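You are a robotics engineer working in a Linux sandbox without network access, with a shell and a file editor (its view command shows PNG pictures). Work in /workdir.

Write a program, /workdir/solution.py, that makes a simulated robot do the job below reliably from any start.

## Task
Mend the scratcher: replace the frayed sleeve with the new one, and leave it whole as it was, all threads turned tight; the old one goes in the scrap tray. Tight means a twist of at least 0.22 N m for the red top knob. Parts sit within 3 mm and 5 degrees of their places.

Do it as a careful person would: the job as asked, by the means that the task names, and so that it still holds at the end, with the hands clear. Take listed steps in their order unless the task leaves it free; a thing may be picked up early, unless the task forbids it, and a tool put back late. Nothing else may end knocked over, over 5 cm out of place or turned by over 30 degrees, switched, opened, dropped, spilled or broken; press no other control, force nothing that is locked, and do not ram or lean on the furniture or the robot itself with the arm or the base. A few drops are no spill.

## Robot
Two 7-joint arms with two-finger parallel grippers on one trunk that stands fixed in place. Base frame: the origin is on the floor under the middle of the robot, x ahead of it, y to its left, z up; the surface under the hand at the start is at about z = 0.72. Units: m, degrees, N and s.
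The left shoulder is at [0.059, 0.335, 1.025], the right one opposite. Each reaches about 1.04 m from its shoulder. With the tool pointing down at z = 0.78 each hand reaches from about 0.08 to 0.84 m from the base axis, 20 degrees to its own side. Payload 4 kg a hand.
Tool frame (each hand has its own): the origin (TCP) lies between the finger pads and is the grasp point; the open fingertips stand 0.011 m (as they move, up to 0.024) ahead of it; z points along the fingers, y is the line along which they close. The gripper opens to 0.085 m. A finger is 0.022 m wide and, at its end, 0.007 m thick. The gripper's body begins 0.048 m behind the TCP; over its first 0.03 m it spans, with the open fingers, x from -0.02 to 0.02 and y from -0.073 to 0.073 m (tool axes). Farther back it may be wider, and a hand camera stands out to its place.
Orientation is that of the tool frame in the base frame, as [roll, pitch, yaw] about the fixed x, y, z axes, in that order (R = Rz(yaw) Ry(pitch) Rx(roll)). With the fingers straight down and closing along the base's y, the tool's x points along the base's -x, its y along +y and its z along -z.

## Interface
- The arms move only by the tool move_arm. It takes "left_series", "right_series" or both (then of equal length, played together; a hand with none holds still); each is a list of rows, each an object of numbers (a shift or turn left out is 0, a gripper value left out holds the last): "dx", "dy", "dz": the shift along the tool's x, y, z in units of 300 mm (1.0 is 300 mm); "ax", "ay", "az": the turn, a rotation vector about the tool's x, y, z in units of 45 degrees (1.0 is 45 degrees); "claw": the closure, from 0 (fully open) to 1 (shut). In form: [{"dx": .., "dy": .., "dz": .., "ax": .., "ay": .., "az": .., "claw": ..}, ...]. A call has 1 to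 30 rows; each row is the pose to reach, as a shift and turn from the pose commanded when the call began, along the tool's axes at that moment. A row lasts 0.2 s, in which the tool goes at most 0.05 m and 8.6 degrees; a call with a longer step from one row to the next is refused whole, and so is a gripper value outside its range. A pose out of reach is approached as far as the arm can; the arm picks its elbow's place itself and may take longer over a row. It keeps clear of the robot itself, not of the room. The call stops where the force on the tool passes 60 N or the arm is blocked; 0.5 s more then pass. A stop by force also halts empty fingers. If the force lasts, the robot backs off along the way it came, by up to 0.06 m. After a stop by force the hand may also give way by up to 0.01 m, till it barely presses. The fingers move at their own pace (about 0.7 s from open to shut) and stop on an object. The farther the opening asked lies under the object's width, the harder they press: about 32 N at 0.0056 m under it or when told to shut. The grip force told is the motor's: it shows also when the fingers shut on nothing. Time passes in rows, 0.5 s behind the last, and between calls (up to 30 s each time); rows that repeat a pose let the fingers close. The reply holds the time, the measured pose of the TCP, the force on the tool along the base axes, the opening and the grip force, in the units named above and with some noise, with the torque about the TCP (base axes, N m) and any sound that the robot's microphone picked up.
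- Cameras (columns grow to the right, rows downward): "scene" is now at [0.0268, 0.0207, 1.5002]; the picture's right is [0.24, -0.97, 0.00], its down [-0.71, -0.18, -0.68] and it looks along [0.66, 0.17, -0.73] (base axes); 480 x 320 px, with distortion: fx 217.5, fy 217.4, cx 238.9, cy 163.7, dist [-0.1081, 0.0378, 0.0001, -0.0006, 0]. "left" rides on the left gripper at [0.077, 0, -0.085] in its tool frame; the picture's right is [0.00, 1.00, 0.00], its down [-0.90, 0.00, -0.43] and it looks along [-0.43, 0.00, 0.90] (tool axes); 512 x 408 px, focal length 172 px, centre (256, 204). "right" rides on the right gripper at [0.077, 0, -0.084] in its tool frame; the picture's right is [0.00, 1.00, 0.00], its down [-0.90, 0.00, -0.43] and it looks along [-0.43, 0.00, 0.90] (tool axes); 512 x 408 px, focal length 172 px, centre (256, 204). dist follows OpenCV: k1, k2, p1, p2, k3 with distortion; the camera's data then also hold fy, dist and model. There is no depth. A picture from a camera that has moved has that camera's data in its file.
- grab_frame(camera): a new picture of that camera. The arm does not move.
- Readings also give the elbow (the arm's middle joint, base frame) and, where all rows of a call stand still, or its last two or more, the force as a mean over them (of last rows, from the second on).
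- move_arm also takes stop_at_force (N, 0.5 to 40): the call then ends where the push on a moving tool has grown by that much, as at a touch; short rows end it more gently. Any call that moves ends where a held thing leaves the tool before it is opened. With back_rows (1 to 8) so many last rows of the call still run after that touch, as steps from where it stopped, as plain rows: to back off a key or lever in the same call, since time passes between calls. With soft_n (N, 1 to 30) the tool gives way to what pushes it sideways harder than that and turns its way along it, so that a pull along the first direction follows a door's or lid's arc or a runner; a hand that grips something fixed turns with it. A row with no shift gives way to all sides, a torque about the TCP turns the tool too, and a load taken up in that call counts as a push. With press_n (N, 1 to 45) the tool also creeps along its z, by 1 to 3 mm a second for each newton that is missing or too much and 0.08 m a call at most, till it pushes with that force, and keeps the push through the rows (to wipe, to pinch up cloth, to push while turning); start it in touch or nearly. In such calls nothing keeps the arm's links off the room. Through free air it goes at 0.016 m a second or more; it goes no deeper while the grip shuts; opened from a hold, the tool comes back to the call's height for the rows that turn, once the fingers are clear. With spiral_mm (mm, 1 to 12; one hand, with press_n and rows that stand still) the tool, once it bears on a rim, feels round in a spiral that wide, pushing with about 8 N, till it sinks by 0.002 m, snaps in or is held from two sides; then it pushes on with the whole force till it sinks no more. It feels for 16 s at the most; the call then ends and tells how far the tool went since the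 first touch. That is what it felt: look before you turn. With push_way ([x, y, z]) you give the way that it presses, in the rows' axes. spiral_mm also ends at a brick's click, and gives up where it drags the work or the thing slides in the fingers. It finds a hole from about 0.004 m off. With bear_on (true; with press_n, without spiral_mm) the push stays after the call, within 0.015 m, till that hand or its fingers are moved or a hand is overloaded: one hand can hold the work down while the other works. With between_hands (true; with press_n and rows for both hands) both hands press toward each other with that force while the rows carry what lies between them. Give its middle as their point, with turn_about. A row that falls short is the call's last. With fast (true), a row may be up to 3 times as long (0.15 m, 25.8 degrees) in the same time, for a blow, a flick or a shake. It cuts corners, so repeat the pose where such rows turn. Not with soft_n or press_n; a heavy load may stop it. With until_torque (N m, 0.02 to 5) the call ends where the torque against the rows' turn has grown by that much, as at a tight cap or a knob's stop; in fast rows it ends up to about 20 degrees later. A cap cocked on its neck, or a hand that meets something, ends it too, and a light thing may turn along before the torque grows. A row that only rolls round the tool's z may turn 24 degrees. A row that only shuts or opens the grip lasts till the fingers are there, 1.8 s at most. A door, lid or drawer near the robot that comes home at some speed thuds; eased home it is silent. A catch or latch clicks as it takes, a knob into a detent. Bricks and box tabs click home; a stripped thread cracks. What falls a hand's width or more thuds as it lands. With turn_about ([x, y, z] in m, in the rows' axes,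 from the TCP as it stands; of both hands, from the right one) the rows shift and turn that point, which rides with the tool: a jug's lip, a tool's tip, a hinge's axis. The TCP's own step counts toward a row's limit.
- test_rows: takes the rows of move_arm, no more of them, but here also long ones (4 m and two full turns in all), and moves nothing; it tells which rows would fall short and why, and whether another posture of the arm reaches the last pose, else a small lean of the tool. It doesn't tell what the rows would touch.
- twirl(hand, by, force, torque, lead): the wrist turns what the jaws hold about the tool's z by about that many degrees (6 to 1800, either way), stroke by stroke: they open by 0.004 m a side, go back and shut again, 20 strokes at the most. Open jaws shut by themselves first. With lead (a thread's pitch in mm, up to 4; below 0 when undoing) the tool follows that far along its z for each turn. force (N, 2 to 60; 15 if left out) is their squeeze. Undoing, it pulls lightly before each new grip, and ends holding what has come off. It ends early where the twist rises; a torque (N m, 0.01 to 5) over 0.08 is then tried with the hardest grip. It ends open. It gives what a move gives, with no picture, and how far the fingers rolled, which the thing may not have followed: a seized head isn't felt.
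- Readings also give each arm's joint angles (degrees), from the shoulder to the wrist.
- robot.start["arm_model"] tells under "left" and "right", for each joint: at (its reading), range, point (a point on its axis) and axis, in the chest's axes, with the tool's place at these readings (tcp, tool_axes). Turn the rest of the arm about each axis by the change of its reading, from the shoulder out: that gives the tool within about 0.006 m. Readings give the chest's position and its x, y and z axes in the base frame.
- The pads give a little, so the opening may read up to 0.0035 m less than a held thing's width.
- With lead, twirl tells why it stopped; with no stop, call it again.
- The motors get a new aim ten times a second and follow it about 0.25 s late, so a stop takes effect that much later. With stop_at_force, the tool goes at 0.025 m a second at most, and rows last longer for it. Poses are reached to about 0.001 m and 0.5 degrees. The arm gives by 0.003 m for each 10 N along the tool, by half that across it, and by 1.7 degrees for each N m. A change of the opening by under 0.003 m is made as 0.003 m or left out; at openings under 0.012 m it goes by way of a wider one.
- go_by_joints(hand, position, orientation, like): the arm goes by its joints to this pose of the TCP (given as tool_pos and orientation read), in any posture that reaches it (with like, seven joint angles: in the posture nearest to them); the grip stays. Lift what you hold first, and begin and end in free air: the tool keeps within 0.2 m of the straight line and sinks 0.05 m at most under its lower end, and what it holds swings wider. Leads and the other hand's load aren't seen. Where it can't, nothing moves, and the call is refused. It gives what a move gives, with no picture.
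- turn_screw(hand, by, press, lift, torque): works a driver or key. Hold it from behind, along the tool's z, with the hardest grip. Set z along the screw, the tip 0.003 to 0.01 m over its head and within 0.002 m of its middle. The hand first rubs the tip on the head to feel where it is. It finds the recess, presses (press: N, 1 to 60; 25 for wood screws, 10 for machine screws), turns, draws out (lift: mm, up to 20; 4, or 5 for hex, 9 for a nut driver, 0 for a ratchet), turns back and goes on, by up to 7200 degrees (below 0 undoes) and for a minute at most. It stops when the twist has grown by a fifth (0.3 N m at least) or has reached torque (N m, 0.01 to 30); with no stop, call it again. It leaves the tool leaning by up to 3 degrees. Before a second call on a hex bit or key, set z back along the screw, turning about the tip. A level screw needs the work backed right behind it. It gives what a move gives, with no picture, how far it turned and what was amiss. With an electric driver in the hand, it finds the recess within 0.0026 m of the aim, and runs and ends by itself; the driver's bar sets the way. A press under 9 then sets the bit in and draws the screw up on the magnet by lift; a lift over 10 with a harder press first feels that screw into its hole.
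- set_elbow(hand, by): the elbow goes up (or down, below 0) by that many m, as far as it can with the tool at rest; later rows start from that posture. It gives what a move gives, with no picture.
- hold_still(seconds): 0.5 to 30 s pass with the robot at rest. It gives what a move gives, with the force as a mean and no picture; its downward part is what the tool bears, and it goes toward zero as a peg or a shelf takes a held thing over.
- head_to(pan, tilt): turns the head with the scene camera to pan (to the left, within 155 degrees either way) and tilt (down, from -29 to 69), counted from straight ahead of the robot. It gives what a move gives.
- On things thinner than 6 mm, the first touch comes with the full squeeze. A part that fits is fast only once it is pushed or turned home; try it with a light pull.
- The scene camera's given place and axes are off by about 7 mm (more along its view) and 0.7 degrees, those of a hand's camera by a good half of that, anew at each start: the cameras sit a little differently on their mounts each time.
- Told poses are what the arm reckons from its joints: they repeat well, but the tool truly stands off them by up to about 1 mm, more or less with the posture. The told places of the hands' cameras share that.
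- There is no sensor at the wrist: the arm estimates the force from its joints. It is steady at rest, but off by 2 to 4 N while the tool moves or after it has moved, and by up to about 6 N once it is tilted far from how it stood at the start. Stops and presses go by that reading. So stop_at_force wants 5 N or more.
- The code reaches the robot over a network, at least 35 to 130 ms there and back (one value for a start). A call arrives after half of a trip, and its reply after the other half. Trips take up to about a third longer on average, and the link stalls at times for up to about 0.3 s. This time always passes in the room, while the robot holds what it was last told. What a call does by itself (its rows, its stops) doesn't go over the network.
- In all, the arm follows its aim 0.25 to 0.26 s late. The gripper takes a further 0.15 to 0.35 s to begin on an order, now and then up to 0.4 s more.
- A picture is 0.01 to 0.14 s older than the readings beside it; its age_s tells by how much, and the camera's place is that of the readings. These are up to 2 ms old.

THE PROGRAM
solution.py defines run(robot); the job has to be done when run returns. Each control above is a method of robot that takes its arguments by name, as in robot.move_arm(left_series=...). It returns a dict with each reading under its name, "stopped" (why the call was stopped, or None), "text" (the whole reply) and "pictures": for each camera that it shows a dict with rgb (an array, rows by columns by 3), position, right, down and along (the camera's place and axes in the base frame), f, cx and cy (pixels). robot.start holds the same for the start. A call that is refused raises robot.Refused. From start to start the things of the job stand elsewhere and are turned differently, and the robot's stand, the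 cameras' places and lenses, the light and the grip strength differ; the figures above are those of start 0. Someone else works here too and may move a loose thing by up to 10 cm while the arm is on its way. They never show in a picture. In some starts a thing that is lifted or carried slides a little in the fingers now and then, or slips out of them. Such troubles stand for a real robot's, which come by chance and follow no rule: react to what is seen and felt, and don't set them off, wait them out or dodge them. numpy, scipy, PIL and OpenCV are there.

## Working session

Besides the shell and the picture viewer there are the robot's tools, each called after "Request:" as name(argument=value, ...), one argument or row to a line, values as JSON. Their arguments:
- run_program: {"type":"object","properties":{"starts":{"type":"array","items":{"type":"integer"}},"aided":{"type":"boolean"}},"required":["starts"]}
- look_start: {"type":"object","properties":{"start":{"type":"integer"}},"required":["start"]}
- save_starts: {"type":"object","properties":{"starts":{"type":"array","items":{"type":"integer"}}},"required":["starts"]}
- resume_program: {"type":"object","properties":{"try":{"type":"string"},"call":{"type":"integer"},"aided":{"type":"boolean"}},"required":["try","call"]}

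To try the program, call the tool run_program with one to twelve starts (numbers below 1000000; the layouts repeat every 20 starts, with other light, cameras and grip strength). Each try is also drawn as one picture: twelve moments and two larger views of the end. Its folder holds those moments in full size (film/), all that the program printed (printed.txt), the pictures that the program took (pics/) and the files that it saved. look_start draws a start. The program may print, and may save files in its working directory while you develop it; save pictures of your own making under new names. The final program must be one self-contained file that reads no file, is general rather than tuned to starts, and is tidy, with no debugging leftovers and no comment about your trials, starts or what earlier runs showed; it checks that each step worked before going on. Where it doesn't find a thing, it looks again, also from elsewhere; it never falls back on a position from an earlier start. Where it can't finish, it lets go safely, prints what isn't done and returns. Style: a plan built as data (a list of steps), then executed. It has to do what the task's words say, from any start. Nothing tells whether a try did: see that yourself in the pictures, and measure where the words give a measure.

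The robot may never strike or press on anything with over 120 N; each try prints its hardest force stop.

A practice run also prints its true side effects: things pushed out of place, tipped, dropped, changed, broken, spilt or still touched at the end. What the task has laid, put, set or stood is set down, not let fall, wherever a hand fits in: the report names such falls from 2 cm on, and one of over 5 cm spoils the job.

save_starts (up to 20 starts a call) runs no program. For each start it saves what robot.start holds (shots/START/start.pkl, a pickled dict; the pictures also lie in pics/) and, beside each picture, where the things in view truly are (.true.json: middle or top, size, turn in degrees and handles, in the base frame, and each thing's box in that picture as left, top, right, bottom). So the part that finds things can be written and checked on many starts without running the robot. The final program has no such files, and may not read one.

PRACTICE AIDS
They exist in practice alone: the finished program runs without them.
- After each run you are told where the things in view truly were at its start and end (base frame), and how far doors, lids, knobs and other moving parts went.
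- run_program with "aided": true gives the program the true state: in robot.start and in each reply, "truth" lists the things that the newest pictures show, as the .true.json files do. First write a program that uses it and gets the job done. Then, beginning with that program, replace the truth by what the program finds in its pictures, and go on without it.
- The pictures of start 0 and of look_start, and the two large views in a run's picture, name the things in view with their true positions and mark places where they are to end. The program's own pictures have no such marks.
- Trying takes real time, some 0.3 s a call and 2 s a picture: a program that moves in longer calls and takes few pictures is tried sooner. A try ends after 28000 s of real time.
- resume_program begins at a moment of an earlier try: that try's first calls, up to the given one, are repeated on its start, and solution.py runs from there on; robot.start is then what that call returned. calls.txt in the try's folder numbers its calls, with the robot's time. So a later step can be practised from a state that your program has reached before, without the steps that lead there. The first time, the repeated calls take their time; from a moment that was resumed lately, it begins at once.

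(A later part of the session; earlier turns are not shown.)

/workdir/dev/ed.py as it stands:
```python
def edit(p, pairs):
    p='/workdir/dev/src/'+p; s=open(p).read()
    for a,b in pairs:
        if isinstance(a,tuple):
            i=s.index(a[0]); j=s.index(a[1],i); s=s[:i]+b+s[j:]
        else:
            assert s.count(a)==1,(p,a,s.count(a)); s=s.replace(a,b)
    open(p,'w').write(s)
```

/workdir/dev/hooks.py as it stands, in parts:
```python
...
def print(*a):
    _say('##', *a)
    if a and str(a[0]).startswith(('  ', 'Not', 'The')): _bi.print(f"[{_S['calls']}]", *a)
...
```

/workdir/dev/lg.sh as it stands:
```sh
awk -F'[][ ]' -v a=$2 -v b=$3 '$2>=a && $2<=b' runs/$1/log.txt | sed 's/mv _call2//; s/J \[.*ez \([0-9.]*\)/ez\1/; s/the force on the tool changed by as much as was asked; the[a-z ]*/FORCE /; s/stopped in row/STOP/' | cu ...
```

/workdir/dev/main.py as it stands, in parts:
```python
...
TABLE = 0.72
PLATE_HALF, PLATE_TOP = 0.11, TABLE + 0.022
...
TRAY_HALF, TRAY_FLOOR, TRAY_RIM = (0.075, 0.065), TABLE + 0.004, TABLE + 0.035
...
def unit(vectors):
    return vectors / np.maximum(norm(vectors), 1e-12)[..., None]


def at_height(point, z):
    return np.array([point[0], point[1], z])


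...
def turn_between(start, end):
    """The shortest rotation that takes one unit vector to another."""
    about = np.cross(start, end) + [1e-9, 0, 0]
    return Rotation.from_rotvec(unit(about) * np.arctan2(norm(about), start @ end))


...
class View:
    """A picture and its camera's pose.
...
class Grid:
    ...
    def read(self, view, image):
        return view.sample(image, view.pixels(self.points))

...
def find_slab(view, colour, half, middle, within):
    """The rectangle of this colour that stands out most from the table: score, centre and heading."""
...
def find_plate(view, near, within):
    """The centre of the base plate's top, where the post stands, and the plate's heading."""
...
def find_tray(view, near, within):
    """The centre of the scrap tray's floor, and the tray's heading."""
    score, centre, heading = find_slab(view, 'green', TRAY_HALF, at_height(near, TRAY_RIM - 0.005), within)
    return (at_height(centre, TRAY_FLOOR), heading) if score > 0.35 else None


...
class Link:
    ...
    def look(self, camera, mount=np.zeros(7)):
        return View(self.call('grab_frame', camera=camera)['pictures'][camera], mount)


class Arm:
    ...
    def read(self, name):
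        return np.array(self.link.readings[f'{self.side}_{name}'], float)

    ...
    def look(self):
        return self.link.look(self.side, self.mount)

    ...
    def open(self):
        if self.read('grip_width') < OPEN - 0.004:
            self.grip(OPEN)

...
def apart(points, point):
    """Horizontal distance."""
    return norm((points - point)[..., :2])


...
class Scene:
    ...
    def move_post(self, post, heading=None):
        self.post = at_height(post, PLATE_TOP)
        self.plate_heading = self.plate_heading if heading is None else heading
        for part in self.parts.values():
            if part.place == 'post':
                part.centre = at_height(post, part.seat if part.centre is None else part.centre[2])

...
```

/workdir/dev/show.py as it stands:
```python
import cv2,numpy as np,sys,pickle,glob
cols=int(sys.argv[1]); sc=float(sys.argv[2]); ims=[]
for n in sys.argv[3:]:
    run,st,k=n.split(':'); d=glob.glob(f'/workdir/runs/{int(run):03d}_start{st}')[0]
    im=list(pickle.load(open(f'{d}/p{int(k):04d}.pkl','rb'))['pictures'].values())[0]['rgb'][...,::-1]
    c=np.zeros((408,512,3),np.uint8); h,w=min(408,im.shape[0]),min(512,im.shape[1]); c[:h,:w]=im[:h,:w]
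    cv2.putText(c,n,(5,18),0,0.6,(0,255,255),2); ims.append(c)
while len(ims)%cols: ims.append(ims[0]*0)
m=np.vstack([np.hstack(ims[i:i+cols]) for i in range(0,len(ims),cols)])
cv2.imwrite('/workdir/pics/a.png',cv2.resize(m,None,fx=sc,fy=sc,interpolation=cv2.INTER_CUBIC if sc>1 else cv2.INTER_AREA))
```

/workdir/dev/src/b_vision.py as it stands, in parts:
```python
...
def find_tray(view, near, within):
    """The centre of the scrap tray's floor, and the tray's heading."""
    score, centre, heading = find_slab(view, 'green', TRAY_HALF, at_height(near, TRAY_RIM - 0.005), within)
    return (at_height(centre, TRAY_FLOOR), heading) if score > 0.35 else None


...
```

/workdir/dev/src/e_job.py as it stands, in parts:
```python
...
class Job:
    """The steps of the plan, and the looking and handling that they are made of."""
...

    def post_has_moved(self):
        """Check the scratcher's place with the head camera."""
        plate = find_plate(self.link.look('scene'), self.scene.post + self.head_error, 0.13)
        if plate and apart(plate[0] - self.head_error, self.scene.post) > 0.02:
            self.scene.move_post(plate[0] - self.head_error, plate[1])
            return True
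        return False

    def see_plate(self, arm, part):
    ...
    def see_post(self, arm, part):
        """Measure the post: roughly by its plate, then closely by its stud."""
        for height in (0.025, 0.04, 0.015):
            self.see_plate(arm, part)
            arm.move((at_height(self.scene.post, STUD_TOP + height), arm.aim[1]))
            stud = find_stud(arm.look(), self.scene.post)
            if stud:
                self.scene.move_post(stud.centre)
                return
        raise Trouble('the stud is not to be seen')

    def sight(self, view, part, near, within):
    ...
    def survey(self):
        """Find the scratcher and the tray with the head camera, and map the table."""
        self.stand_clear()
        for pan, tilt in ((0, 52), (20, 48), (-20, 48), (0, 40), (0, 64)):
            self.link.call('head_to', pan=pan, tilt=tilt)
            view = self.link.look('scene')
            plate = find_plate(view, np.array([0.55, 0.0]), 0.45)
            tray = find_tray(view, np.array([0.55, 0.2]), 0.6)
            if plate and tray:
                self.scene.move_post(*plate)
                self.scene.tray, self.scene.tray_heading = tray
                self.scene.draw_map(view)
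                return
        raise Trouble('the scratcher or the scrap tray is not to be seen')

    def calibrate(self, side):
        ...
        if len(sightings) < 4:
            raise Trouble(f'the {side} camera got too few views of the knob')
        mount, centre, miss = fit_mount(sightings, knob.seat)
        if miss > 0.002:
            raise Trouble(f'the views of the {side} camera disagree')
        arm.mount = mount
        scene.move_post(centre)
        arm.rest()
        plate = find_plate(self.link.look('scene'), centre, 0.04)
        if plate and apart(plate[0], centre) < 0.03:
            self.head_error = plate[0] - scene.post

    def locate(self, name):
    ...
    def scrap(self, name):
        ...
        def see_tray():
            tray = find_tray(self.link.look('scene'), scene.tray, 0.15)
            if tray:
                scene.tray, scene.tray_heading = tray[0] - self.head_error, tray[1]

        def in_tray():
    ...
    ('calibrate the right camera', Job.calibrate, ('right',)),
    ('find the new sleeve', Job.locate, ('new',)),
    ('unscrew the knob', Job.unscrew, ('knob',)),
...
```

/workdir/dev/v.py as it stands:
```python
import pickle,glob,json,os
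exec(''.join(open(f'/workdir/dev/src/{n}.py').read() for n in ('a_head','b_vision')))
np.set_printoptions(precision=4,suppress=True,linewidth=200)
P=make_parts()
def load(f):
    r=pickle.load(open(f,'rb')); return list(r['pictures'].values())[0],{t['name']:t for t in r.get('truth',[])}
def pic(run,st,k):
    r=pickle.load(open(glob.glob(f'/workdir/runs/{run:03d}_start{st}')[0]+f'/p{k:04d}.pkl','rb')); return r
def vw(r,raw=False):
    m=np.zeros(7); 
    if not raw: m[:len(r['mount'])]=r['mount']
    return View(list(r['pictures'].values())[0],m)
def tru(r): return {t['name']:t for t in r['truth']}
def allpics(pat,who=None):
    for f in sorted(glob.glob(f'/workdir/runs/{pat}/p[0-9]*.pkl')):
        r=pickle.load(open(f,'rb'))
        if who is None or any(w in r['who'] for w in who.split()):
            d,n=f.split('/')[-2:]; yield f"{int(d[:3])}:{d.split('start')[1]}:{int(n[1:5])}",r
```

```bash
cd /workdir && ls shots | wc -l; ls shots | tr '\n' ' '; ls shots/0 shots/0/pics; cat dev/ev_head.py | head -40; cat > dev/ev_head2.py <<'E'
exec(open('/workdir/dev/v.py').read())
import re
rows=[]
for d in sorted(glob.glob('/workdir/runs/0*_start*')):
    f=d+'/p0004.pkl'
    if not os.path.exists(f): continue
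    r=pickle.load(open(f,'rb'))
    if 'scene' not in r['pictures'] or not r.get('truth'): continue
    T=tru(r)
    if 'scratcher base' not in T or 'scrap tray' not in T: continue
    st=d.split('start')[1]
    if st in [x[0] for x in rows]: continue
    v=View(r['pictures']['scene'])
    pl=find_plate(v,np.array([0.55,0.0]),0.45); tr=find_tray(v,np.array([0.55,0.2]),0.6)
    if not pl or not tr: print(d,'none'); continue
    post=at_height(T['scratcher base']['centre'],PLATE_TOP); tray=at_height(T['scrap tray']['centre'],TRAY_FLOOR)
    e=pl[0]-post
    seen,true=(v.axes@unit(p-v.eye) for p in (pl[0],post))
    m=np.zeros(7); m[3:6]=turn_between(true,seen).as_rotvec()
    v2=View(r['pictures']['scene'],m)
    pl2=find_plate(v2,post,0.06); tr2=find_tray(v2,np.array([0.55,0.2]),0.6)
    rows.append((st,))
    print(st,'plate',np.round(e[:2]*1e3),'tray raw',np.round((tr[0]-tray)[:2]*1e3),'shift',np.round((tr[0]-e-tray)[:2]*1e3),'rot',np.round((tr2[0]-tray)[:2]*1e3),'plate2',np.round((pl2[0]-post)[:2]*1e3) if pl2 else None, np.round(np.degrees(m[3:6]),2))
E
python3 dev/ev_head2.py
```

```text
20
0 1 10 11 12 13 14 15 16 17 18 19 2 3 4 5 6 7 8 9 shots/0:
pics
start.pkl

shots/0/pics:
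000_left.json
000_left.png
000_left.true.json
000_right.json
000_right.png
000_right.true.json
000_scene.json
000_scene.png
000_scene.true.json
import sys
exec(open('dev/v.py').read())
errs=[]
for name,r in allpics(sys.argv[1]):
    T=tru(r)
    if 'scene' not in r['pictures'] or 'scratcher base' not in T: continue
    v=vw(r); t=np.array(T['scratcher base']['centre'])
    first='survey' in r['who']
    p=find_plate(v,np.array([.55,0]),0.45) if first else find_plate(v,t,0.13)
    if first: e0=p[0]-t if p else 0*t; print('\n',name,np.round(e0[:2]*1e3),end=' ')
    else: print(p and int(norm((p[0]-t-e0)[:2])*1e3),end=' ')
print()
for s in range(20):
    d=pickle.load(open(f'shots/{s}/start.pkl','rb')); v=View(d['pictures']['scene'])
    T={t['name']:t for t in (lambda j:j if isinstance(j,list) else j['things'])(json.load(open(glob.glob(f'shots/{s}/pics/*scene.true.json')[0])))}
    p=find_plate(v,np.array([.55,0]),0.45); print(p and int(norm((p[0]-T['scratcher base']['centre'])[:2])*1e3),end=' ')
12 plate [6. 5.] tray raw [-10.   0.] shift [-16.  -5.] rot [-15. -10.] plate2 [ 0. -0.] [ 0.35 -0.38  0.04]
19 plate [-11. -12.] tray raw [-10. -20.] shift [ 1. -8.] rot [ 0. -5.] plate2 [-1.  0.] [-0.47  0.72  0.07]
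3 plate [ 3. 18.] tray raw [-10.  20.] shift [-13.   2.] rot [-15.  -5.] plate2 [ 0. -0.] [ 0.13 -1.09  0.04]
5 plate [ 3. -3.] tray raw [-15. -15.] shift [-18. -12.] rot [-20. -10.] plate2 [ 1. -0.] [ 0.15  0.17 -0.01]
7 plate [-2.  1.] tray raw [-10.  -5.] shift [-8. -6.] rot [-5. -5.] plate2 [-0. -0.] [-0.12 -0.07  0.  ]
9 plate [16.  2.] tray raw [  5. -10.] shift [-11. -12.] rot [-15. -15.] plate2 [-5. -2.] [ 0.76 -0.04  0.11]
1 plate [15. -0.] tray raw [10.  0.] shift [-5.  0.] rot [-5. -5.] plate2 [ 2. -0.] [ 0.71 -0.09 -0.12]
4 plate [  1. -13.] tray raw [-15. -25.] shift [-16. -12.] rot [-15. -10.] plate2 [-8. -3.] [ 0.07  0.79 -0.06]
6 plate [-12.   5.] tray raw [-15.   5.] shift [-3.  0.] rot [0. 5.] plate2 [-1.  0.] [-0.58 -0.25  0.08]
8 plate [4. 8.] tray raw [-5.  0.] shift [-9. -8.] rot [-10. -10.] plate2 [0. 0.] [ 0.24 -0.51  0.04]
10 plate [-4. -7.] tray raw [-10. -15.] shift [-6. -8.] rot [-5. -5.] plate2 [-0. -0.] [-0.19  0.4  -0.02]
11 plate [ 1. 18.] tray raw [-5. 10.] shift [-6. -8.] rot [-10. -15.] plate2 [-2. -2.] [ 0.04 -1.14  0.04]
13 plate [4. 9.] tray raw [-5.  5.] shift [-9. -4.] rot [-10. -10.] plate2 [ 0. -0.] [ 0.21 -0.58  0.09]
14 plate [ -4. -10.] tray raw [-10. -15.] shift [-6. -5.] rot [-5.  0.] plate2 [-0.  0.] [-0.24  0.59 -0.07]
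15 plate [7. 2.] tray raw [-5. -5.] shift [-12.  -7.] rot [-15.  -5.] plate2 [ 1. -0.] [ 0.36 -0.16 -0.07]
21 plate [-4. -7.] tray raw [-5. -5.] shift [-1.  2.] rot [0. 5.] plate2 [-0.  0.] [-0.17  0.44  0.02]
23 plate [4. 5.] tray raw [-20. -10.] shift [-24. -15.] rot [-25. -15.] plate2 [ 0. -0.] [ 0.2  -0.31 -0.01]
16 plate [ 1. -8.] tray raw [  0. -10.] shift [-1. -2.] rot [ 0. -5.] plate2 [0. 0.] [ 0.07  0.48 -0.07]
17 plate [13.  1.] tray raw [5. 0.] shift [-8. -1.] rot [-10.  -5.] plate2 [2. 0.] [ 0.73 -0.09 -0.03]
18 plate [ -7. -15.] tray raw [ -5. -15.] shift [ 2. -0.] rot [0. 5.] plate2 [-0.  0.] [-0.33  0.91  0.03]
20 plate [-10.   0.] tray raw [-15. -10.] shift [ -5. -10.] rot [-5. -5.] plate2 [-1. -1.] [-0.44 -0.07 -0.05]
22 plate [8. 4.] tray raw [5. 5.] shift [-3.  1.] rot [-5. -5.] plate2 [1. 0.] [ 0.4  -0.24 -0.01]
24 plate [-8.  9.] tray raw [-15.  10.] shift [-7.  1.] rot [-5.  0.] plate2 [-1. -0.] [-0.4  -0.54  0.07]
25 plate [ 1. 18.] tray raw [-10.  15.] shift [-11.  -3.] rot [-10. -10.] plate2 [-0.  0.] [ 0.04 -1.08 -0.03]
26 plate [ 2. -5.] tray raw [-10. -10.] shift [-12.  -5.] rot [-10.  -5.] plate2 [0. 0.] [ 0.09  0.32 -0.03]
27 plate [-5. -1.] tray raw [-20. -15.] shift [-15. -14.] rot [-15. -10.] plate2 [-7. -4.] [-0.26  0.05 -0.02]
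28 plate [4. 2.] tray raw [-10. -10.] shift [-14. -12.] rot [-15. -15.] plate2 [ 1. -0.] [ 0.23 -0.13  0.  ]
29 plate [-2.  5.] tray raw [-20. -10.] shift [-18. -15.] rot [-15. -15.] plate2 [0. 0.] [-0.08 -0.31 -0.01]
32 plate [-7.  2.] tray raw [-15.   0.] shift [-8. -2.] rot [-5.  0.] plate2 [-1.  0.] [-0.42 -0.09  0.09]
33 plate [-3. -8.] tray raw [  0. -15.] shift [ 3. -7.] rot [ 0. -5.] plate2 [0. 0.] [-0.15  0.52 -0.08]
41 plate [16. -2.] tray raw [-5.  0.] shift [-21.   2.] rot [-20.  -5.] plate2 [-8.  0.] [ 0.76  0.01 -0.12]
43 plate [-24. -14.] tray raw [-35. -30.] shift [-11. -16.] rot [-5. -5.] plate2 [7. 2.] [-1.25  0.98  0.09]
45 plate [ 5. -2.] tray raw [ 0. -5.] shift [-5. -3.] rot [-5. -5.] plate2 [ 1. -0.] [ 0.2   0.09 -0.01]
47 plate [-4. -4.] tray raw [-15. -20.] shift [-11. -16.] rot [-10. -10.] plate2 [-2. -2.] [-0.23  0.24 -0.04]
48 plate [8. 7.] tray raw [0. 0.] shift [-8. -7.] rot [-10. -10.] plate2 [1. 0.] [ 0.45 -0.49  0.03]
49 plate [-14. -10.] tray raw [-20. -20.] shift [ -6. -10.] rot [-5. -5.] plate2 [-1. -1.] [-0.66  0.52 -0.1 ]
50 plate [-2. -2.] tray raw [-5. -5.] shift [-3. -3.] rot [-5. -5.] plate2 [3. 8.] [-0.09  0.09 -0.01]
51 plate [-14.  23.] tray raw [-20.  15.] shift [-6. -8.] rot [-10. -10.] plate2 [-2.  1.] [-0.69 -1.44  0.05]
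54 plate [-5.  3.] tray raw [-10. -10.] shift [ -5. -13.] rot [ -5. -10.] plate2 [-1. -2.] [-0.27 -0.18 -0.01]
55 plate [ 14. -16.] tray raw [ 15. -20.] shift [ 1. -4.] rot [  0. -10.] plate2 [ 2. -0.] [ 0.71  0.81 -0.22]
```

```bash
cd /workdir && cat > dev/ev_tray.py <<'E'
exec(open('/workdir/dev/v.py').read())
import sys
def find_tray2(view, near, within):
    score, centre, heading = find_slab(view, 'green', TRAY_HALF, at_height(near, (TABLE+TRAY_RIM)/2), within)
    return at_height(centre, TRAY_FLOOR), heading, score
last=None
for name,r in allpics(sys.argv[1],'scrap'):
    T=tru(r)
    if 'scrap tray' not in T: continue
    if not ('set_down' in r['who'] or 'see_tray' in r['who']): continue
    t=np.array(T['scrap tray']['centre']); v=vw(r)
    c,h,s=find_tray2(v,t+[0.03,0.02,0],0.1)
    run=name.rsplit(':',1)[0]
    if run!=last: print('\n',run,end=' '); last=run
    kind='H' if 'scene' in r['pictures'] else 'L' if 'track_load' in r['who'] or '_tl2' in r['who'] else 'T' if 'track' in r['who'] else 'I'
    print(f"{kind}({(c-t)[0]*1e3:.0f},{(c-t)[1]*1e3:.0f} {s:.2f})",end=' ')
E
python3 dev/ev_tray.py '02[4-7]_*'
```

```text
 25:20 H(-5,0 0.93) H(-5,0 0.92) H(-5,0 0.93) H(-5,0 0.93) H(-5,0 0.93) 
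 25:27 H(-10,-10 0.93) H(-10,-10 0.64) L(15,95 0.20) T(10,-25 0.56) H(-10,-5 0.80) 
 25:28 H(0,-5 0.94) H(0,-5 0.65) L(105,55 0.19) T(10,5 0.52) H(0,0 0.75) 
 25:29 H(-10,-5 0.55) H(-10,-5 0.90) L(-70,20 0.00) I(50,-75 0.05) H(-10,-5 0.59) L(30,90 0.21) T(10,5 0.52) H(-5,-5 0.64) 
 26:20 H(-5,0 0.92) H(-5,0 0.89) H(-5,0 0.88) H(-5,0 0.88) H(-5,0 0.89) L(15,0 0.73) I(10,0 0.88) 
 26:22 H(15,10 0.87) H(15,10 0.66) L(90,90 0.18) T(10,5 0.52) H(15,10 0.59) 
 26:26 H(0,-5 0.91) H(0,-5 0.87) L(20,0 0.13) H(5,-5 0.57) H(0,-5 0.69) L(20,105 0.19) T(5,-10 0.49) H(0,-5 0.57) 
 26:32 H(-5,5 0.95) H(-10,5 0.55) L(60,-75 0.03) T(20,-40 0.11) H(-5,5 0.72) L(120,40 0.16) T(5,10 0.50) H(-5,10 0.80) 
 26:41 H(5,5 0.91) H(5,5 0.91) L(60,5 0.16) H(5,5 0.91) H(5,5 0.63) L(55,100 0.16) T(5,5 0.55) H(5,5 0.71) 
 26:45 H(10,0 0.90) H(10,0 0.90) L(105,-45 0.08) T(115,-30 0.10) H(5,0 0.71) L(50,90 0.18) T(10,10 0.50) H(10,0 0.59) 
 26:47 H(-15,20 0.19) H(-10,-10 0.55) H(-10,-10 0.61) L(40,85 0.20) T(10,10 0.54) H(-5,-10 0.71) 
 27:20 H(-5,0 0.93) H(-5,0 0.61) L(20,0 0.65) H(-5,0 0.90) H(-5,0 0.67) L(10,90 0.19) T(5,-5 0.47) H(-5,0 0.60) 
 27:24 H(0,15 0.89) H(-5,15 0.70) L(45,105 0.17) T(5,-10 0.51) H(0,20 0.64) 
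 27:33 H(5,-10 0.94) H(5,-10 0.67) L(0,-75 0.04) T(40,-70 0.12) H(5,-10 0.70) L(100,40 0.19) T(5,-15 0.43) H(5,-10 0.74) 
 27:41 H(5,5 0.91) H(5,5 0.91) L(55,5 0.16) T(15,0 0.21) H(5,5 0.63) L(60,100 0.16) T(5,5 0.55) H(5,5 0.73) 
 27:48 H(5,5 0.93) H(5,5 0.77) L(10,15 0.80) T(15,25 0.70) H(5,5 0.64) L(105,65 0.19) T(5,10 0.51) H(10,5 0.73) 
 27:49 H(-10,-10 0.90) H(-10,-10 0.65) L(25,100 0.18) T(5,-10 0.50) H(-10,-10 0.62) 
 27:50 H(5,0 0.89) H(0,0 0.57) 
 27:54 H(0,0 0.93) H(-5,0 0.65) L(-70,20 0.00) T(-70,20 0.00) H(0,0 0.65) L(95,75 0.19) T(10,-20 0.48) H(0,0 0.72) 
 27:55 H(25,-15 0.87) H(25,-15 0.87) L(115,-20 0.18) I(-5,-10 0.28) L(-5,5 0.57) I(-5,-10 0.28) H(20,-15 0.64) L(65,90 0.17) T(10,-15 0.47) H(25,-15 0.61) 
```

```bash
cd /workdir && cat > /tmp/e.py <<'E'
exec(open('dev/ed.py').read())
edit('e_job.py',[
('''    def post_has_moved(self):
        """Check the scratcher's place with the head camera."""
        plate = find_plate(self.link.look('scene'), self.scene.post + self.head_error, 0.13)
        if plate and apart(plate[0] - self.head_error, self.scene.post) > 0.02:
            self.scene.move_post(plate[0] - self.head_error, plate[1])
            return True
        return False
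''','''    def overview(self):
        """A picture from the head camera, corrected for its mounting error."""
        view = self.link.look('scene')
        view.eye -= self.head_error
        return view

    def align_head(self):
        """Correct the head camera by the scratcher, whose place a hand camera has just measured."""
        plate = find_plate(self.overview(), self.scene.post, 0.06)
        if plate:
            self.head_error += plate[0] - self.scene.post

    def post_has_moved(self):
        """Check the scratcher's place with the head camera."""
        plate = find_plate(self.overview(), self.scene.post, 0.13)
        if plate and apart(plate[0], self.scene.post) > 0.02:
            self.scene.move_post(*plate)
            return True
        return False
'''),
('''                self.scene.move_post(stud.centre)
                return
''','''                self.scene.move_post(stud.centre)
                self.align_head()
                return
'''),
('''            view = self.link.look('scene')
            plate = find_plate(view, np.array([0.55, 0.0]), 0.45)''','''            view = self.overview()
            plate = find_plate(view, np.array([0.55, 0.0]), 0.45)'''),
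('''        plate = find_plate(self.link.look('scene'), centre, 0.04)
        if plate and apart(plate[0], centre) < 0.03:
            self.head_error = plate[0] - scene.post
''','''        self.align_head()
'''),
('''            tray = find_tray(self.link.look('scene'), scene.tray, 0.15)
            if tray:
                scene.tray, scene.tray_heading = tray[0] - self.head_error, tray[1]
''','''            tray = find_tray(self.overview(), scene.tray, 0.15)
            if tray:
                scene.tray, scene.tray_heading = tray
'''),
('''    ('find the new sleeve', Job.locate, ('new',)),''','''    ('map the table with the corrected head camera', Job.survey, ()),
    ('find the new sleeve', Job.locate, ('new',)),'''),
])
edit('b_vision.py',[("at_height(near, TRAY_RIM - 0.005), within)","at_height(near, (TABLE + TRAY_RIM) / 2), within)")])
E
python3 /tmp/e.py; sh dev/lg.sh 028_start107 1 150 200 | grep -v "mv calibrate"
```

```text
[4 10s]  see plate head [0.4822 0.0564 0.742 ] 
[4 10s] ## calibrate the left camera
[6 13s]  see find_ball red knob [0.4802 0.038  0.9165] 1.00 lean 0/None h 0
[8 15s]  see find_ball red knob [0.4799 0.0395 0.9189] 0.98 lean 0/None h 0
[10 20s]  see find_ball red knob [0.4782 0.0368 0.9216] 1.00 lean 0/None h 0
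[12 26s]  see find_ball red knob [0.4875 0.0444 0.9182] 1.00 lean 0/None h 0
[14 30s]  see find_ball red knob [0.4802 0.0417 0.918 ] 1.00 lean 0/None h 0
[16 33s]  see find_ball red knob [0.4826 0.049  0.9203] 0.98 lean 0/None h 0
[19 39s]  see find_ball red knob [0.4802 0.0375 0.9207] 1.00 lean 0/None h 0
[19 39s]  see calib 7 (-2.5 -1.8 -6.6) [-0.1  -0.14 -0.03] -0.055 [0.48184568 0.04311516 0.92688591] (0.4)
[20 44s]  mv travel l 19 [0.4508, 0.4196, 1.0807] F [0.0, -1.1, 0.3] Tz 0.15 w 0.0851 0.1 ez1.44  
[21 44s]  see plate head [0.4822 0.0565 0.742 ] 
[21 44s] ## calibrate the right camera
[23 48s]  see find_ball red knob [0.4823 0.0515 0.9208] 0.98 lean 0/None h 0
[25 49s]  see find_ball red knob [0.4832 0.0468 0.9253] 0.98 lean 0/None h 0
[27 54s]  see find_ball red knob [0.4844 0.0462 0.9234] 1.00 lean 0/None h 0
[29 60s]  see find_ball red knob [0.4838 0.0451 0.9249] 1.00 lean 0/None h 0
[31 64s]  see find_ball red knob [0.4835 0.0466 0.9243] 0.98 lean 0/None h 0
[33 67s]  see find_ball red knob [0.4833 0.045  0.9242] 1.00 lean 0/None h 0
[36 73s]  see find_ball red knob [0.4832 0.0434 0.9259] 1.00 lean 0/None h 0
[36 73s]  see calib 7 (-1.3 1.6 1.5) [-0.08 -0.34 -0.13] -0.118 [0.48286565 0.04454271 0.92690346] (0.5)
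[37 78s]  mv travel r 18 [0.4504, -0.4199, 1.0805] F [0.0, -0.8, 2.2] Tz -0.03 w 0.0851 0.0 ez1.44  
[39 81s]  see plate head [0.4821 0.0565 0.742 ] 
[39 81s] ## find the new sleeve
[40 84s]  mv travel r 6 [0.5966, -0.4277, 0.9945] F [1.1, 0.7, 2.0] Tz 0.08 w 0.0851 0.0 ez1.4  
[41 84s]  see find_standing new sleeve [ 0.7191 -0.2386  0.759 ] 0.58 lean 0/None h 0
[41 84s]  see find_lying new sleeve NONE
[41 84s]  see find_standing new sleeve NONE
[41 84s]  see find_lying new sleeve NONE
[42 88s]  mv travel r 11 [0.678, -0.2876, 0.8605] F [-0.9, -0.9, 2.4] Tz 0.04 w 0.0851 0.0 ez1.33  
[43 88s]  see find_standing new sleeve [ 0.7189 -0.2369  0.7589] 0.62 lean 0/None h 0
[43 88s]  see find_lying new sleeve NONE
[43 88s] ## unscrew the knob
[44 92s]  mv travel r 12 [0.4498, -0.4199, 1.0807] F [-0.2, 0.2, 1.7] Tz 0.1 w 0.0851 0.1 ez1.44  
[45 95s]  mv travel l 13 [0.4825, 0.0445, 0.9764] F [-0.1, 1.1, 1.0] Tz 0.12 w 0.0851 0.0 ez1.39  
[46 95s]  see find_ball red knob [0.4819 0.043  0.9272] 0.98 lean 0/None h 0
[47 97s]  mv reach_round l 5 [0.4816, 0.0433, 0.9346] F [-0.2, -0.1, 0.2] Tz 0.13 w 0.0851 0.1 ez1.38  
[48 97s]  see find_ball red knob [0.4817 0.043  0.9269] 0.98 lean 0/None h 0
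[49 99s]  mv grip l 1 [0.4816, 0.0433, 0.9347] F [-0.2, -0.2, 0.1] Tz 0.15 w 0.0642 0.0 ez1.38  
[50 102s]  mv revolve l 5 [0.4813, 0.0432, 0.9347] F [1.2, 0.2, -3.1] Tz 0.1 w 0.0642 0.0 ez1.27  
[51 104s]  mv grip l 1 [0.482, 0.0441, 0.9353] F [2.0, 3.3, 0.0] Tz 0.14 w 0.0471 27.8 ez1.27  
[52 109s]  mv revolve l 14 [0.482, 0.0441, 0.9364] F [-0.7, 6.1, 0.8] Tz 0.04 w 0.0471 26.4 ez1.27  
[53 111s]  mv grip l 1 [0.482, 0.0441, 0.9365] F [-0.4, 1.6, 0.0] Tz 0.08 w 0.0638 0.0 ez1.27  
[54 116s]  mv revolve l 14 [0.4816, 0.0425, 0.9356] F [-0.6, 0.3, -0.9] Tz 0.06 w 0.0638 0.1 ez1.25  
[55 118s]  mv grip l 1 [0.4818, 0.0442, 0.9359] F [-0.1, 3.0, -0.5] Tz 0.0 w 0.0464 27.2 ez1.25  
[56 123s]  mv revolve l 14 [0.4816, 0.0443, 0.9373] F [-2.0, 5.9, 0.0] Tz 0.09 w 0.0464 27.1 ez1.26  
[57 126s]  mv grip l 1 [0.4823, 0.045, 0.9372] F [-0.4, 0.4, -0.2] Tz 0.14 w 0.0638 0.0 ez1.26  
[58 131s]  mv revolve l 14 [0.4818, 0.0425, 0.9368] F [-0.3, 2.3, 1.1] Tz 0.16 w 0.0638 0.0 ez1.25  
[59 133s]  mv grip l 1 [0.4823, 0.044, 0.9375] F [-0.6, 4.6, 1.9] Tz 0.19 w 0.0475 27.5 ez1.25  
[60 138s]  mv revolve l 14 [0.4821, 0.0436, 0.9385] F [-1.6, 2.5, -0.7] Tz 0.14 w 0.0475 27.8 ez1.26  
[61 139s]  mv grip l 1 [0.4821, 0.0431, 0.9378] F [0.4, 1.1, 0.1] Tz 0.17 w 0.0642 0.0 ez1.26  
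[62 144s]  mv revolve l 14 [0.4829, 0.0436, 0.9382] F [0.8, 1.4, -1.6] Tz 0.09 w 0.0642 0.0 ez1.27  
[63 145s]  mv pinch l 1 [0.4814, 0.042, 0.9377] F [1.2, 1.4, -1.0] Tz 0.1 w 0.0642 0.1 ez1.27  
[64 147s]  mv grip l 1 [0.4821, 0.0439, 0.938] F [2.7, 2.6, -0.8] Tz 0.1 w 0.0471 27.2 ez1.27  
[65 152s]  mv revolve l 14 [0.4818, 0.0439, 0.9391] F [-2.2, 5.6, -1.1] Tz 0.03 w 0.0471 27.3 ez1.28  
[66 154s]  mv grip l 1 [0.4818, 0.0439, 0.9392] F [-1.3, 1.4, -1.2] Tz 0.02 w 0.0638 0.1 ez1.28  
[67 159s]  mv revolve l 14 [0.4816, 0.0429, 0.9395] F [0.7, -1.4, -0.8] Tz -0.04 w 0.0638 0.1 ez1.25  
[68 161s]  mv grip l 1 [0.482, 0.0439, 0.9394] F [-0.1, 1.0, -0.3] Tz -0.02 w 0.0464 26.9 ez1.25  
[69 166s]  mv revolve l 14 [0.4815, 0.0438, 0.9405] F [0.5, 5.8, -0.7] Tz 0.12 w 0.046 27.5 ez1.27  
[70 167s]  mv grip l 1 [0.4819, 0.0427, 0.9404] F [0.3, 2.0, -0.8] Tz 0.18 w 0.0638 0.1 ez1.27  
[71 172s]  mv revolve l 14 [0.4817, 0.0422, 0.9408] F [-1.2, 1.1, -0.4] Tz 0.08 w 0.0638 0.1 ez1.25  
[72 174s]  mv grip l 1 [0.482, 0.0438, 0.9404] F [-1.1, 4.7, 0.6] Tz 0.12 w 0.0475 27.1 ez1.25  
[73 179s]  mv revolve l 14 [0.4816, 0.0439, 0.9417] F [-2.5, 3.0, -0.6] Tz 0.23 w 0.0475 27.3 ez1.28  
[74 180s]  mv grip l 1 [0.4811, 0.042, 0.9412] F [0.3, -0.7, -0.2] Tz 0.21 w 0.0638 0.0 ez1.27  
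[75 185s]  mv revolve l 14 [0.4813, 0.0431, 0.9416] F [-0.1, -0.1, 1.0] Tz 0.19 w 0.0638 0.0 ez1.25  
[76 187s]  mv grip l 1 [0.482, 0.0438, 0.9415] F [-0.9, 2.5, 1.4] Tz 0.21 w 0.0475 27.4 ez1.25  
[77 192s]  mv revolve l 14 [0.482, 0.0433, 0.9435] F [-2.4, 4.8, -0.3] Tz 0.11 w 0.0475 27.8 ez1.28  
[78 194s]  mv grip l 1 [0.482, 0.0433, 0.9436] F [-0.3, 1.4, -0.4] Tz 0.13 w 0.0642 0.1 ez1.28  
[79 199s]  mv revolve l 12 [0.4817, 0.0431, 0.9425] F [-0.5, 1.6, -0.7] Tz 0.13 w 0.0642 0.0 ez1.26  
[80 201s]  mv grip l 1 [0.4809, 0.0433, 0.9423] F [-1.0, 4.0, 0.1] Tz 0.12 w 0.0475 27.6 ez1.26  
[81 205s]  mv revolve l 12 [0.4825, 0.042, 0.9449] F [-1.0, 4.5, 0.5] Tz 0.14 w 0.0475 27.0 ez1.29  
[82 207s]  mv grip l 1 [0.4815, 0.0418, 0.943] F [-0.8, 0.2, -0.2] Tz 0.07 w 0.0642 0.0 ez1.29  
[83 210s]  mv revolve l 9 [0.4822, 0.0427, 0.9427] F [0.0, 0.5, -1.9] Tz 0.12 w 0.0642 0.1 ez1.26  
[84 212s]  mv grip l 1 [0.4813, 0.0426, 0.9429] F [-0.3, 0.5, -1.5] Tz 0.08 w 0.0471 27.2 ez1.26  
[85 213s]  mv unscrew l 6 [0.4813, 0.0427, 0.9428] F [-0.2, 0.5, -0.6] Tz 0.11 w 0.0471 26.8 ez1.27 STOP 3 (left hand): FORCE 
[86 214s]  mv unscrew l 1 [0.4813, 0.0427, 0.9428] F [-0.2, 0.6, -0.5] Tz 0.12 w 0.0471 27.1 ez1.27  
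[87 215s]  mv grip l 1 [0.4813, 0.0427, 0.9428] F [-0.2, 0.8, -0.6] Tz 0.13 w 0.0638 0.1 ez1.27  
[88 218s]  mv revolve l 5 [0.482, 0.0422, 0.9428] F [1.2, 0.2, -0.1] Tz 0.16 w 0.0638 0.1 ez1.19  
[89 220s]  mv grip l 1 [0.4826, 0.0437, 0.9432] F [3.1, 1.5, 0.3] Tz 0.06 w 0.0467 27.3 ez1.19  
[90 226s]  mv revolve l 14 [0.4798, 0.0411, 0.945] F [-1.4, 0.2, -0.4] Tz 0.02 w 0.0395 0.2 ez1.28 STOP 14 (left hand): the held thing left the tool; the commanded pose is now the 
[90 226s] ##   the hand cannot turn the knob
[91 227s]  mv grip l 1 [0.4802, 0.0416, 0.9445] F [0.5, -0.2, -0.2] Tz 0.07 w 0.0851 0.2 ez1.28  
[92 229s]  mv recover l 3 [0.4808, 0.0423, 0.9733] F [1.0, -0.2, -1.0] Tz 0.07 w 0.0851 0.1 ez1.29  
[93 229s]  see plate head [0.442  0.0237 0.742 ] 
[94 234s]  mv travel l 22 [0.4534, 0.0203, 1.02] F [-0.8, 0.5, -1.2] Tz 0.17 w 0.0851 0.0 ez1.38  
[95 237s]  mv travel l 9 [0.4431, 0.0122, 0.9849] F [0.7, -0.7, 0.9] Tz 0.17 w 0.0851 0.2 ez1.39  
[96 237s]  see find_ball red knob NONE
[96 237s]  see plate hand [0.4928 0.0184 0.742 ] 
[96 237s]  see find_ball red knob [0.4925 0.0166 0.9343] 1.00 lean 0/None h 0
[97 238s]  mv travel l 4 [0.4929, 0.0169, 0.9844] F [1.0, 1.3, 0.0] Tz 0.02 w 0.0851 0.1 ez1.37  
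[98 238s]  see find_ball red knob [0.4928 0.0169 0.9341] 1.00 lean 0/None h 0
[99 241s]  mv reach_round l 5 [0.4924, 0.0168, 0.9413] F [0.8, 1.3, 1.9] Tz 0.15 w 0.0851 0.0 ez1.36  
[100 241s]  see find_ball red knob [0.4927 0.0169 0.9344] 1.00 lean 0/None h 0
[101 242s]  mv grip l 1 [0.4924, 0.0168, 0.9414] F [0.8, 1.3, 1.9] Tz 0.14 w 0.0642 0.0 ez1.36  
[102 244s]  mv revolve l 5 [0.4929, 0.0176, 0.9412] F [0.5, 0.5, -0.5] Tz 0.11 w 0.0642 0.1 ez1.32  
[103 246s]  mv grip l 1 [0.4929, 0.0181, 0.9415] F [0.7, 2.7, 0.0] Tz 0.11 w 0.0471 27.6 ez1.32  
[104 253s]  mv revolve l 14 [0.4939, 0.0164, 0.9429] F [2.7, 0.0, -0.5] Tz -0.31 w 0.0471 26.8 ez1.27  
[105 254s]  mv grip l 1 [0.4933, 0.0173, 0.9418] F [-0.1, 1.4, -1.6] Tz 0.04 w 0.0638 0.1 ez1.27  
[106 259s]  mv revolve l 14 [0.4933, 0.0174, 0.9418] F [-0.1, -0.4, -0.3] Tz 0.11 w 0.0638 0.0 ez1.27  
[107 260s]  mv pinch l 1 [0.4925, 0.0167, 0.9429] F [-0.4, -0.4, -0.6] Tz 0.14 w 0.0638 0.0 ez1.27  
[108 262s]  mv grip l 1 [0.493, 0.0179, 0.9434] F [2.2, 1.5, -0.1] Tz 0.14 w 0.0475 27.4 ez1.27  
[109 267s]  mv revolve l 14 [0.4934, 0.0159, 0.9438] F [2.7, -0.2, 1.4] Tz -0.31 w 0.0471 24.7 ez1.26  
[110 269s]  mv grip l 1 [0.4923, 0.017, 0.9429] F [0.3, 0.7, -0.5] Tz 0.21 w 0.0638 0.0 ez1.26  
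[111 270s]  mv revolve l 2 [0.4923, 0.0166, 0.9432] F [0.3, 0.5, -1.6] Tz 0.05 w 0.0638 0.0 ez1.34  
[112 272s]  mv grip l 1 [0.4918, 0.0161, 0.9431] F [-2.5, 0.8, -0.8] Tz 0.07 w 0.0471 27.2 ez1.34  
[113 274s]  mv revolve l 2 [0.4929, 0.0163, 0.944] F [0.7, 0.5, 2.1] Tz -0.38 w 0.0471 27.4 ez1.26  
[114 275s]  mv grip l 1 [0.492, 0.0165, 0.9429] F [-1.4, 0.7, 1.1] Tz 0.05 w 0.0638 0.0 ez1.26  
[115 278s]  mv revolve l 9 [0.4924, 0.0168, 0.9429] F [0.0, 0.8, -0.5] Tz 0.15 w 0.0638 0.1 ez1.26  
[116 280s]  mv grip l 1 [0.4919, 0.0166, 0.943] F [0.8, 0.6, -0.9] Tz -0.08 w 0.0467 27.3 ez1.27  
[117 282s]  mv unscrew l 6 [0.4919, 0.0167, 0.9429] F [0.7, -0.5, 0.9] Tz 0.31 w 0.0467 27.4 ez1.27 STOP 3 (left hand): FORCE 
[118 282s]  mv unscrew l 1 [0.492, 0.0167, 0.9429] F [-1.6, 0.1, 0.9] Tz 0.33 w 0.0467 27.1 ez1.27  
[119 284s]  mv grip l 1 [0.4929, 0.0167, 0.943] F [0.6, -0.5, 0.6] Tz 0.25 w 0.065 0.0 ez1.27  
[120 286s]  mv revolve l 5 [0.4926, 0.016, 0.9438] F [0.8, 0.9, 0.7] Tz 0.14 w 0.065 0.0 ez1.2  
[121 288s]  mv grip l 1 [0.4932, 0.0176, 0.9438] F [0.4, 3.6, 2.6] Tz 0.13 w 0.0475 27.1 ez1.2  
[122 294s]  mv revolve l 14 [0.4921, 0.0152, 0.944] F [-2.7, -0.2, 1.3] Tz -0.38 w 0.0467 26.5 ez1.26  
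[123 295s]  mv grip l 1 [0.4927, 0.0167, 0.943] F [0.2, -1.3, -1.1] Tz 0.14 w 0.0642 0.1 ez1.26  
[124 299s]  mv revolve l 10 [0.4931, 0.0167, 0.9434] F [-0.1, 0.3, -0.9] Tz 0.06 w 0.0642 0.0 ez1.24  
[125 300s]  mv grip l 1 [0.4908, 0.0167, 0.9434] F [-4.2, 0.4, -1.0] Tz 0.03 w 0.0467 27.4 ez1.24  
[126 304s]  mv revolve l 10 [0.4908, 0.0128, 0.9453] F [-4.5, -0.5, -0.7] Tz -0.36 w 0.0464 17.6 ez1.25  
[127 306s]  mv grip l 1 [0.4907, 0.0126, 0.9455] F [-0.2, 0.9, -0.8] Tz 0.01 w 0.0638 0.0 ez1.25  
[128 309s]  mv revolve l 9 [0.4927, 0.0164, 0.9432] F [-1.4, 1.2, -1.1] Tz 0.06 w 0.0638 0.0 ez1.28  
[129 312s]  mv grip l 1 [0.4917, 0.0161, 0.9437] F [-3.2, 1.8, -0.8] Tz 0.09 w 0.046 26.9 ez1.28  
[130 313s]  mv unscrew l 6 [0.492, 0.0163, 0.9439] F [-0.8, 0.6, 0.2] Tz 0.1 w 0.046 27.5 ez1.28 STOP 3 (left hand): FORCE 
[131 314s]  mv unscrew l 1 [0.4921, 0.0161, 0.9437] F [-2.9, 1.5, 1.7] Tz 0.11 w 0.046 26.9 ez1.28  
[132 315s]  mv grip l 1 [0.4933, 0.0163, 0.9433] F [-0.8, 0.6, 0.1] Tz 0.1 w 0.0638 0.1 ez1.28  
[133 318s]  mv revolve l 5 [0.4933, 0.0171, 0.9429] F [-1.6, 0.9, -0.3] Tz 0.1 w 0.0638 0.0 ez1.21  
[134 319s]  mv grip l 1 [0.4913, 0.0118, 0.9448] F [-3.1, -6.2, 2.4] Tz 0.15 w 0.0475 27.4 ez1.21  
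[135 324s]  mv revolve l 14 [0.4916, 0.0123, 0.9452] F [-2.4, -5.8, 2.3] Tz 0.17 w 0.0475 27.8 ez1.26  
[136 326s]  mv grip l 1 [0.4917, 0.0122, 0.9453] F [0.2, -0.5, -0.8] Tz 0.18 w 0.0642 0.1 ez1.26  
[137 330s]  mv revolve l 10 [0.4936, 0.0166, 0.9435] F [-1.5, 0.9, -0.3] Tz 0.09 w 0.0642 0.0 ez1.25  
[138 330s]  mv pinch l 1 [0.4924, 0.0174, 0.9427] F [-1.4, 0.7, 0.3] Tz 0.11 w 0.0642 0.3 ez1.25  
[139 332s]  mv grip l 1 [0.4924, 0.0174, 0.9429] F [-1.4, 0.7, 0.4] Tz 0.11 w 0.046 27.5 ez1.25  
[140 336s]  mv revolve l 10 [0.4945, 0.0119, 0.9461] F [4.4, -8.7, 0.5] Tz 0.17 w 0.046 27.1 ez1.25  
[141 338s]  mv grip l 1 [0.4955, 0.0118, 0.9477] F [0.3, -1.1, -0.9] Tz 0.17 w 0.0638 0.0 ez1.25  heard: thud 
[142 341s]  mv revolve l 9 [0.493, 0.0171, 0.9423] F [1.6, 0.0, -0.5] Tz 0.07 w 0.0638 0.0 ez1.28  
[143 342s]  mv grip l 1 [0.4927, 0.0168, 0.9422] F [1.6, -0.2, -0.5] Tz 0.07 w 0.0391 0.2 ez1.28  
[143 342s] ##   the fingers missed the red knob
[144 344s]  mv grip l 1 [0.4927, 0.0168, 0.9422] F [1.6, -0.1, -0.5] Tz 0.09 w 0.0851 0.0 ez1.28  
[145 346s]  mv recover l 4 [0.4923, 0.017, 0.9746] F [1.3, 0.2, -0.2] Tz 0.02 w 0.0851 0.0 ez1.29  
[146 346s]  see plate head [0.4926 0.0239 0.742 ] 
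[147 347s]  mv travel l 1 [0.4918, 0.0168, 0.9853] F [0.4, 0.2, -0.6] Tz 0.15 w 0.0851 0.1 ez1.3  
[148 347s]  see find_ball red knob NONE
[148 347s]  see plate hand [0.4948 0.0134 0.742 ] 
[148 347s]  see find_ball red knob NONE
[148 347s] ##   the red knob is not where it was
[149 347s]  see plate head [0.4927 0.0244 0.742 ] 
[150 348s]  mv travel l 1 [0.493, 0.0168, 0.9744] F [-1.3, -1.0, 0.0] Tz 0.13 w 0.0851 0.0 ez1.29  
```

```bash
cd /workdir && python3 dev/show.py 3 1 28:107:39 28:107:93 28:107:146 28:107:48 28:107:96 28:107:100; sed -n 84,95p runs/028_start107/calls.txt | cut -c1-250; sh dev/lg.sh 028_start107 151 200 200 | head -60
```

```text
84 212.0 s move_arm
85 213.2 s move_arm
86 214.1 s move_arm
87 215.3 s move_arm
88 217.7 s move_arm
89 219.9 s move_arm
90 225.5 s move_arm
91 227.3 s move_arm
92 229.1 s move_arm
93 229.2 s grab_frame
94 234.3 s move_arm
95 236.7 s move_arm
[151 348s]  see plate hand [0.4951 0.0128 0.742 ] 
[151 348s]  see find_ball red knob NONE
[152 350s]  mv travel l 7 [0.4873, 0.1303, 0.994] F [-0.5, 0.6, 0.7] Tz 0.11 w 0.0851 0.0 ez1.28  
[153 350s]  see find_ball red knob [0.4452 0.024  0.7608] 0.97 lean 0/None h 0
[154 353s]  mv travel l 9 [0.4571, 0.1669, 0.8195] F [-0.4, 0.9, -0.7] Tz 0.21 w 0.0851 0.0 ez1.19  
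[156 357s]  mv travel l 16 [0.3395, 0.087, 0.8207] F [-1.1, 0.2, 0.7] Tz 0.16 w 0.0851 0.1 ez1.3  
[158 361s]  mv travel l 13 [0.5591, 0.0684, 0.9696] F [0.0, -0.5, 0.5] Tz 0.08 w 0.0851 0.1 ez1.24  
[160 363s]  mv travel l 7 [0.4434, 0.0125, 1.0001] F [0.6, 1.6, -1.0] Tz 0.07 w 0.0851 0.0 ez1.3  
[161 363s]  see knob_pose red knob [0.4459 0.0248 0.7647] 0.09 lean 173/None h -50
[161 363s]  ways red knob left 24 cost 1.88 (-5.1 0.4 10.9) tilt 25 swing 146 room 0.014 lean 173 at [0.446 0.025 0.766] 0.1s
[161 363s]  ways red knob right 20 cost 1.87 (-4.8 1.7 10.9) tilt 25 swing 117 room 0.014 lean 173 at [0.446 0.025 0.766] 0.1s
[162 367s]  mv travel l 13 [0.4507, 0.42, 1.0804] F [-0.6, -0.2, -0.7] Tz 0.23 w 0.0851 0.1 ez1.32  
[164 378s]  mv travel r 24 [0.4414, 0.0265, 0.9746] F [1.4, 0.4, 1.3] Tz -0.13 w 0.0851 0.1 ez1.39  
[165 385s]  mv right_up r 15 [0.4406, 0.0264, 0.8258] F [0.3, -0.4, 0.0] Tz 0.03 w 0.0851 0.0 ez1.34  
[166 385s]  see find_ball red knob [0.4483 0.0259 0.7647] 1.00 lean 173/None h -50
[167 387s]  mv grip r 1 [0.4407, 0.0264, 0.8262] F [0.3, -0.5, 0.2] Tz 0.01 w 0.0642 0.0 ez1.34  
[168 389s]  mv right_up r 5 [0.4418, 0.0282, 0.7766] F [1.5, -0.6, 1.3] Tz 0.05 w 0.0642 0.1 ez1.31  
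[169 391s]  mv grip r 1 [0.4419, 0.0282, 0.7767] F [0.8, -0.2, 1.1] Tz -0.09 w 0.0467 27.2 ez1.31  
[169 391s]  spot red knob right [ 0.46 -0.19  0.74] 0.0s
[170 398s]  mv carry r 30 [0.4578, -0.1714, 0.8022] F [0.1, 0.3, 1.6] Tz 0.01 w 0.0467 27.3 ez1.31  
[171 400s]  mv carry r 2 [0.4608, -0.1979, 0.8011] F [-1.0, 0.9, 0.9] Tz 0.11 w 0.0467 27.4 ez1.28  
[172 400s]  see find_ball red knob [ 0.4609 -0.1889  0.7894] 0.70 lean 173/None h -50
[172 400s]  see load red knob True change (0.3 1.2 0.1) err [ 0.4609 -0.1889  0.7911] lean 120.5 true None
[173 401s]  mv carry r 1 [0.4607, -0.1994, 0.8006] F [-0.5, -0.8, 1.1] Tz 0.08 w 0.0467 26.8 ez1.28  
[174 404s]  mv lower r 15 [0.4602, -0.1978, 0.7511] F [-1.5, -0.2, 1.5] Tz -0.14 w 0.0464 25.6 ez1.24 STOP 12 (right hand): FORCE 
[175 405s]  mv grip r 1 [0.4602, -0.199, 0.7513] F [-0.4, 0.9, 1.7] Tz -0.02 w 0.0851 0.0 ez1.24  
[176 406s]  mv let_go r 3 [0.4611, -0.2481, 0.7741] F [0.2, 1.4, 2.1] Tz 0.06 w 0.0851 0.0 ez1.26  
[177 411s]  mv travel r 17 [0.4351, -0.331, 0.8196] F [0.0, -0.3, 1.5] Tz 0.0 w 0.0851 0.2 ez1.35  
[179 415s]  mv travel r 16 [0.5595, -0.261, 0.8201] F [-0.5, 1.5, 1.8] Tz -0.03 w 0.0851 0.2 ez1.31  
[181 418s]  mv travel r 14 [0.3422, -0.2233, 0.9102] F [-0.1, -0.2, 0.8] Tz 0.2 w 0.0851 0.0 ez1.43  
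[183 422s]  mv travel r 13 [0.4624, -0.1783, 0.8195] F [0.3, -0.5, 1.9] Tz -0.06 w 0.0851 0.1 ez1.35  
[184 422s]  see knob_pose red knob [ 0.4556 -0.1767  0.7408] 0.12 lean 151/None h 83
[184 422s]  ways red knob left 89 cost 0.96 (0.7 5.0 10.9) tilt 25 swing -134 room 0.020 lean 151 at [ 0.456 -0.177  0.743] 0.1s
[184 422s]  ways red knob right 109 cost 0.80 (0.7 5.0 10.9) tilt 25 swing 60 room 0.020 lean 151 at [ 0.456 -0.177  0.743] 0.1s
[185 424s]  mv travel r 7 [0.457, -0.1724, 0.9745] F [1.5, 0.1, 0.3] Tz -0.29 w 0.0851 0.0 ez1.38  
[186 432s]  mv right_up r 17 [0.4564, -0.1719, 0.8038] F [1.8, -0.3, -1.0] Tz -0.16 w 0.0851 0.1 ez1.32  
[187 432s]  see find_ball red knob [ 0.4556 -0.1779  0.7419] 0.77 lean 151/None h 83
[188 433s]  mv grip r 1 [0.4565, -0.172, 0.8042] F [1.8, -0.3, -1.0] Tz -0.17 w 0.0638 0.0 ez1.32  
[189 436s]  mv right_up r 5 [0.4562, -0.1714, 0.7544] F [1.4, -0.1, 0.6] Tz -0.18 w 0.0638 0.1 ez1.29  
[190 438s]  mv grip r 1 [0.4561, -0.1712, 0.7543] F [1.7, 0.0, 0.6] Tz -0.21 w 0.0475 27.7 ez1.29  
[190 438s]  spot red knob right [ 0.46 -0.19  0.74] 0.0s
[191 442s]  mv carry r 15 [0.4602, -0.2009, 0.7988] F [-2.4, 1.4, 1.0] Tz -0.05 w 0.0475 27.2 ez1.07  
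[192 442s]  see find_ball red knob [ 0.4608 -0.1886  0.7901] 0.72 lean 151/None h 83
[192 442s]  see load red knob True change (0.8 1.6 -3.3) err [ 0.4608 -0.1886  0.7901] lean 62.7 true None
[193 442s]  mv carry r 1 [0.4592, -0.2022, 0.7997] F [-1.3, 0.5, 1.7] Tz -0.08 w 0.0475 27.1 ez1.07  
[194 446s]  mv lower r 15 [0.4597, -0.2022, 0.7491] F [-1.4, 2.1, 3.2] Tz -0.07 w 0.0475 27.9 ez1.03 STOP 12 (right hand): FORCE 
[195 447s]  mv grip r 1 [0.4596, -0.2022, 0.7491] F [-1.8, 2.4, 2.6] Tz -0.06 w 0.0851 0.0 ez1.03  
[196 448s]  mv let_go r 4 [0.4607, -0.2701, 0.7645] F [0.1, 1.7, 2.8] Tz 0.25 w 0.0851 0.1 ez1.05  
[197 453s]  mv travel r 20 [0.4356, -0.3312, 0.8198] F [0.8, 1.3, 2.2] Tz 0.13 w 0.0851 0.1 ez1.31  
[199 457s]  mv travel r 16 [0.5591, -0.2617, 0.8195] F [0.5, 0.2, 1.3] Tz 0.0 w 0.0851 0.1 ez1.27  
```

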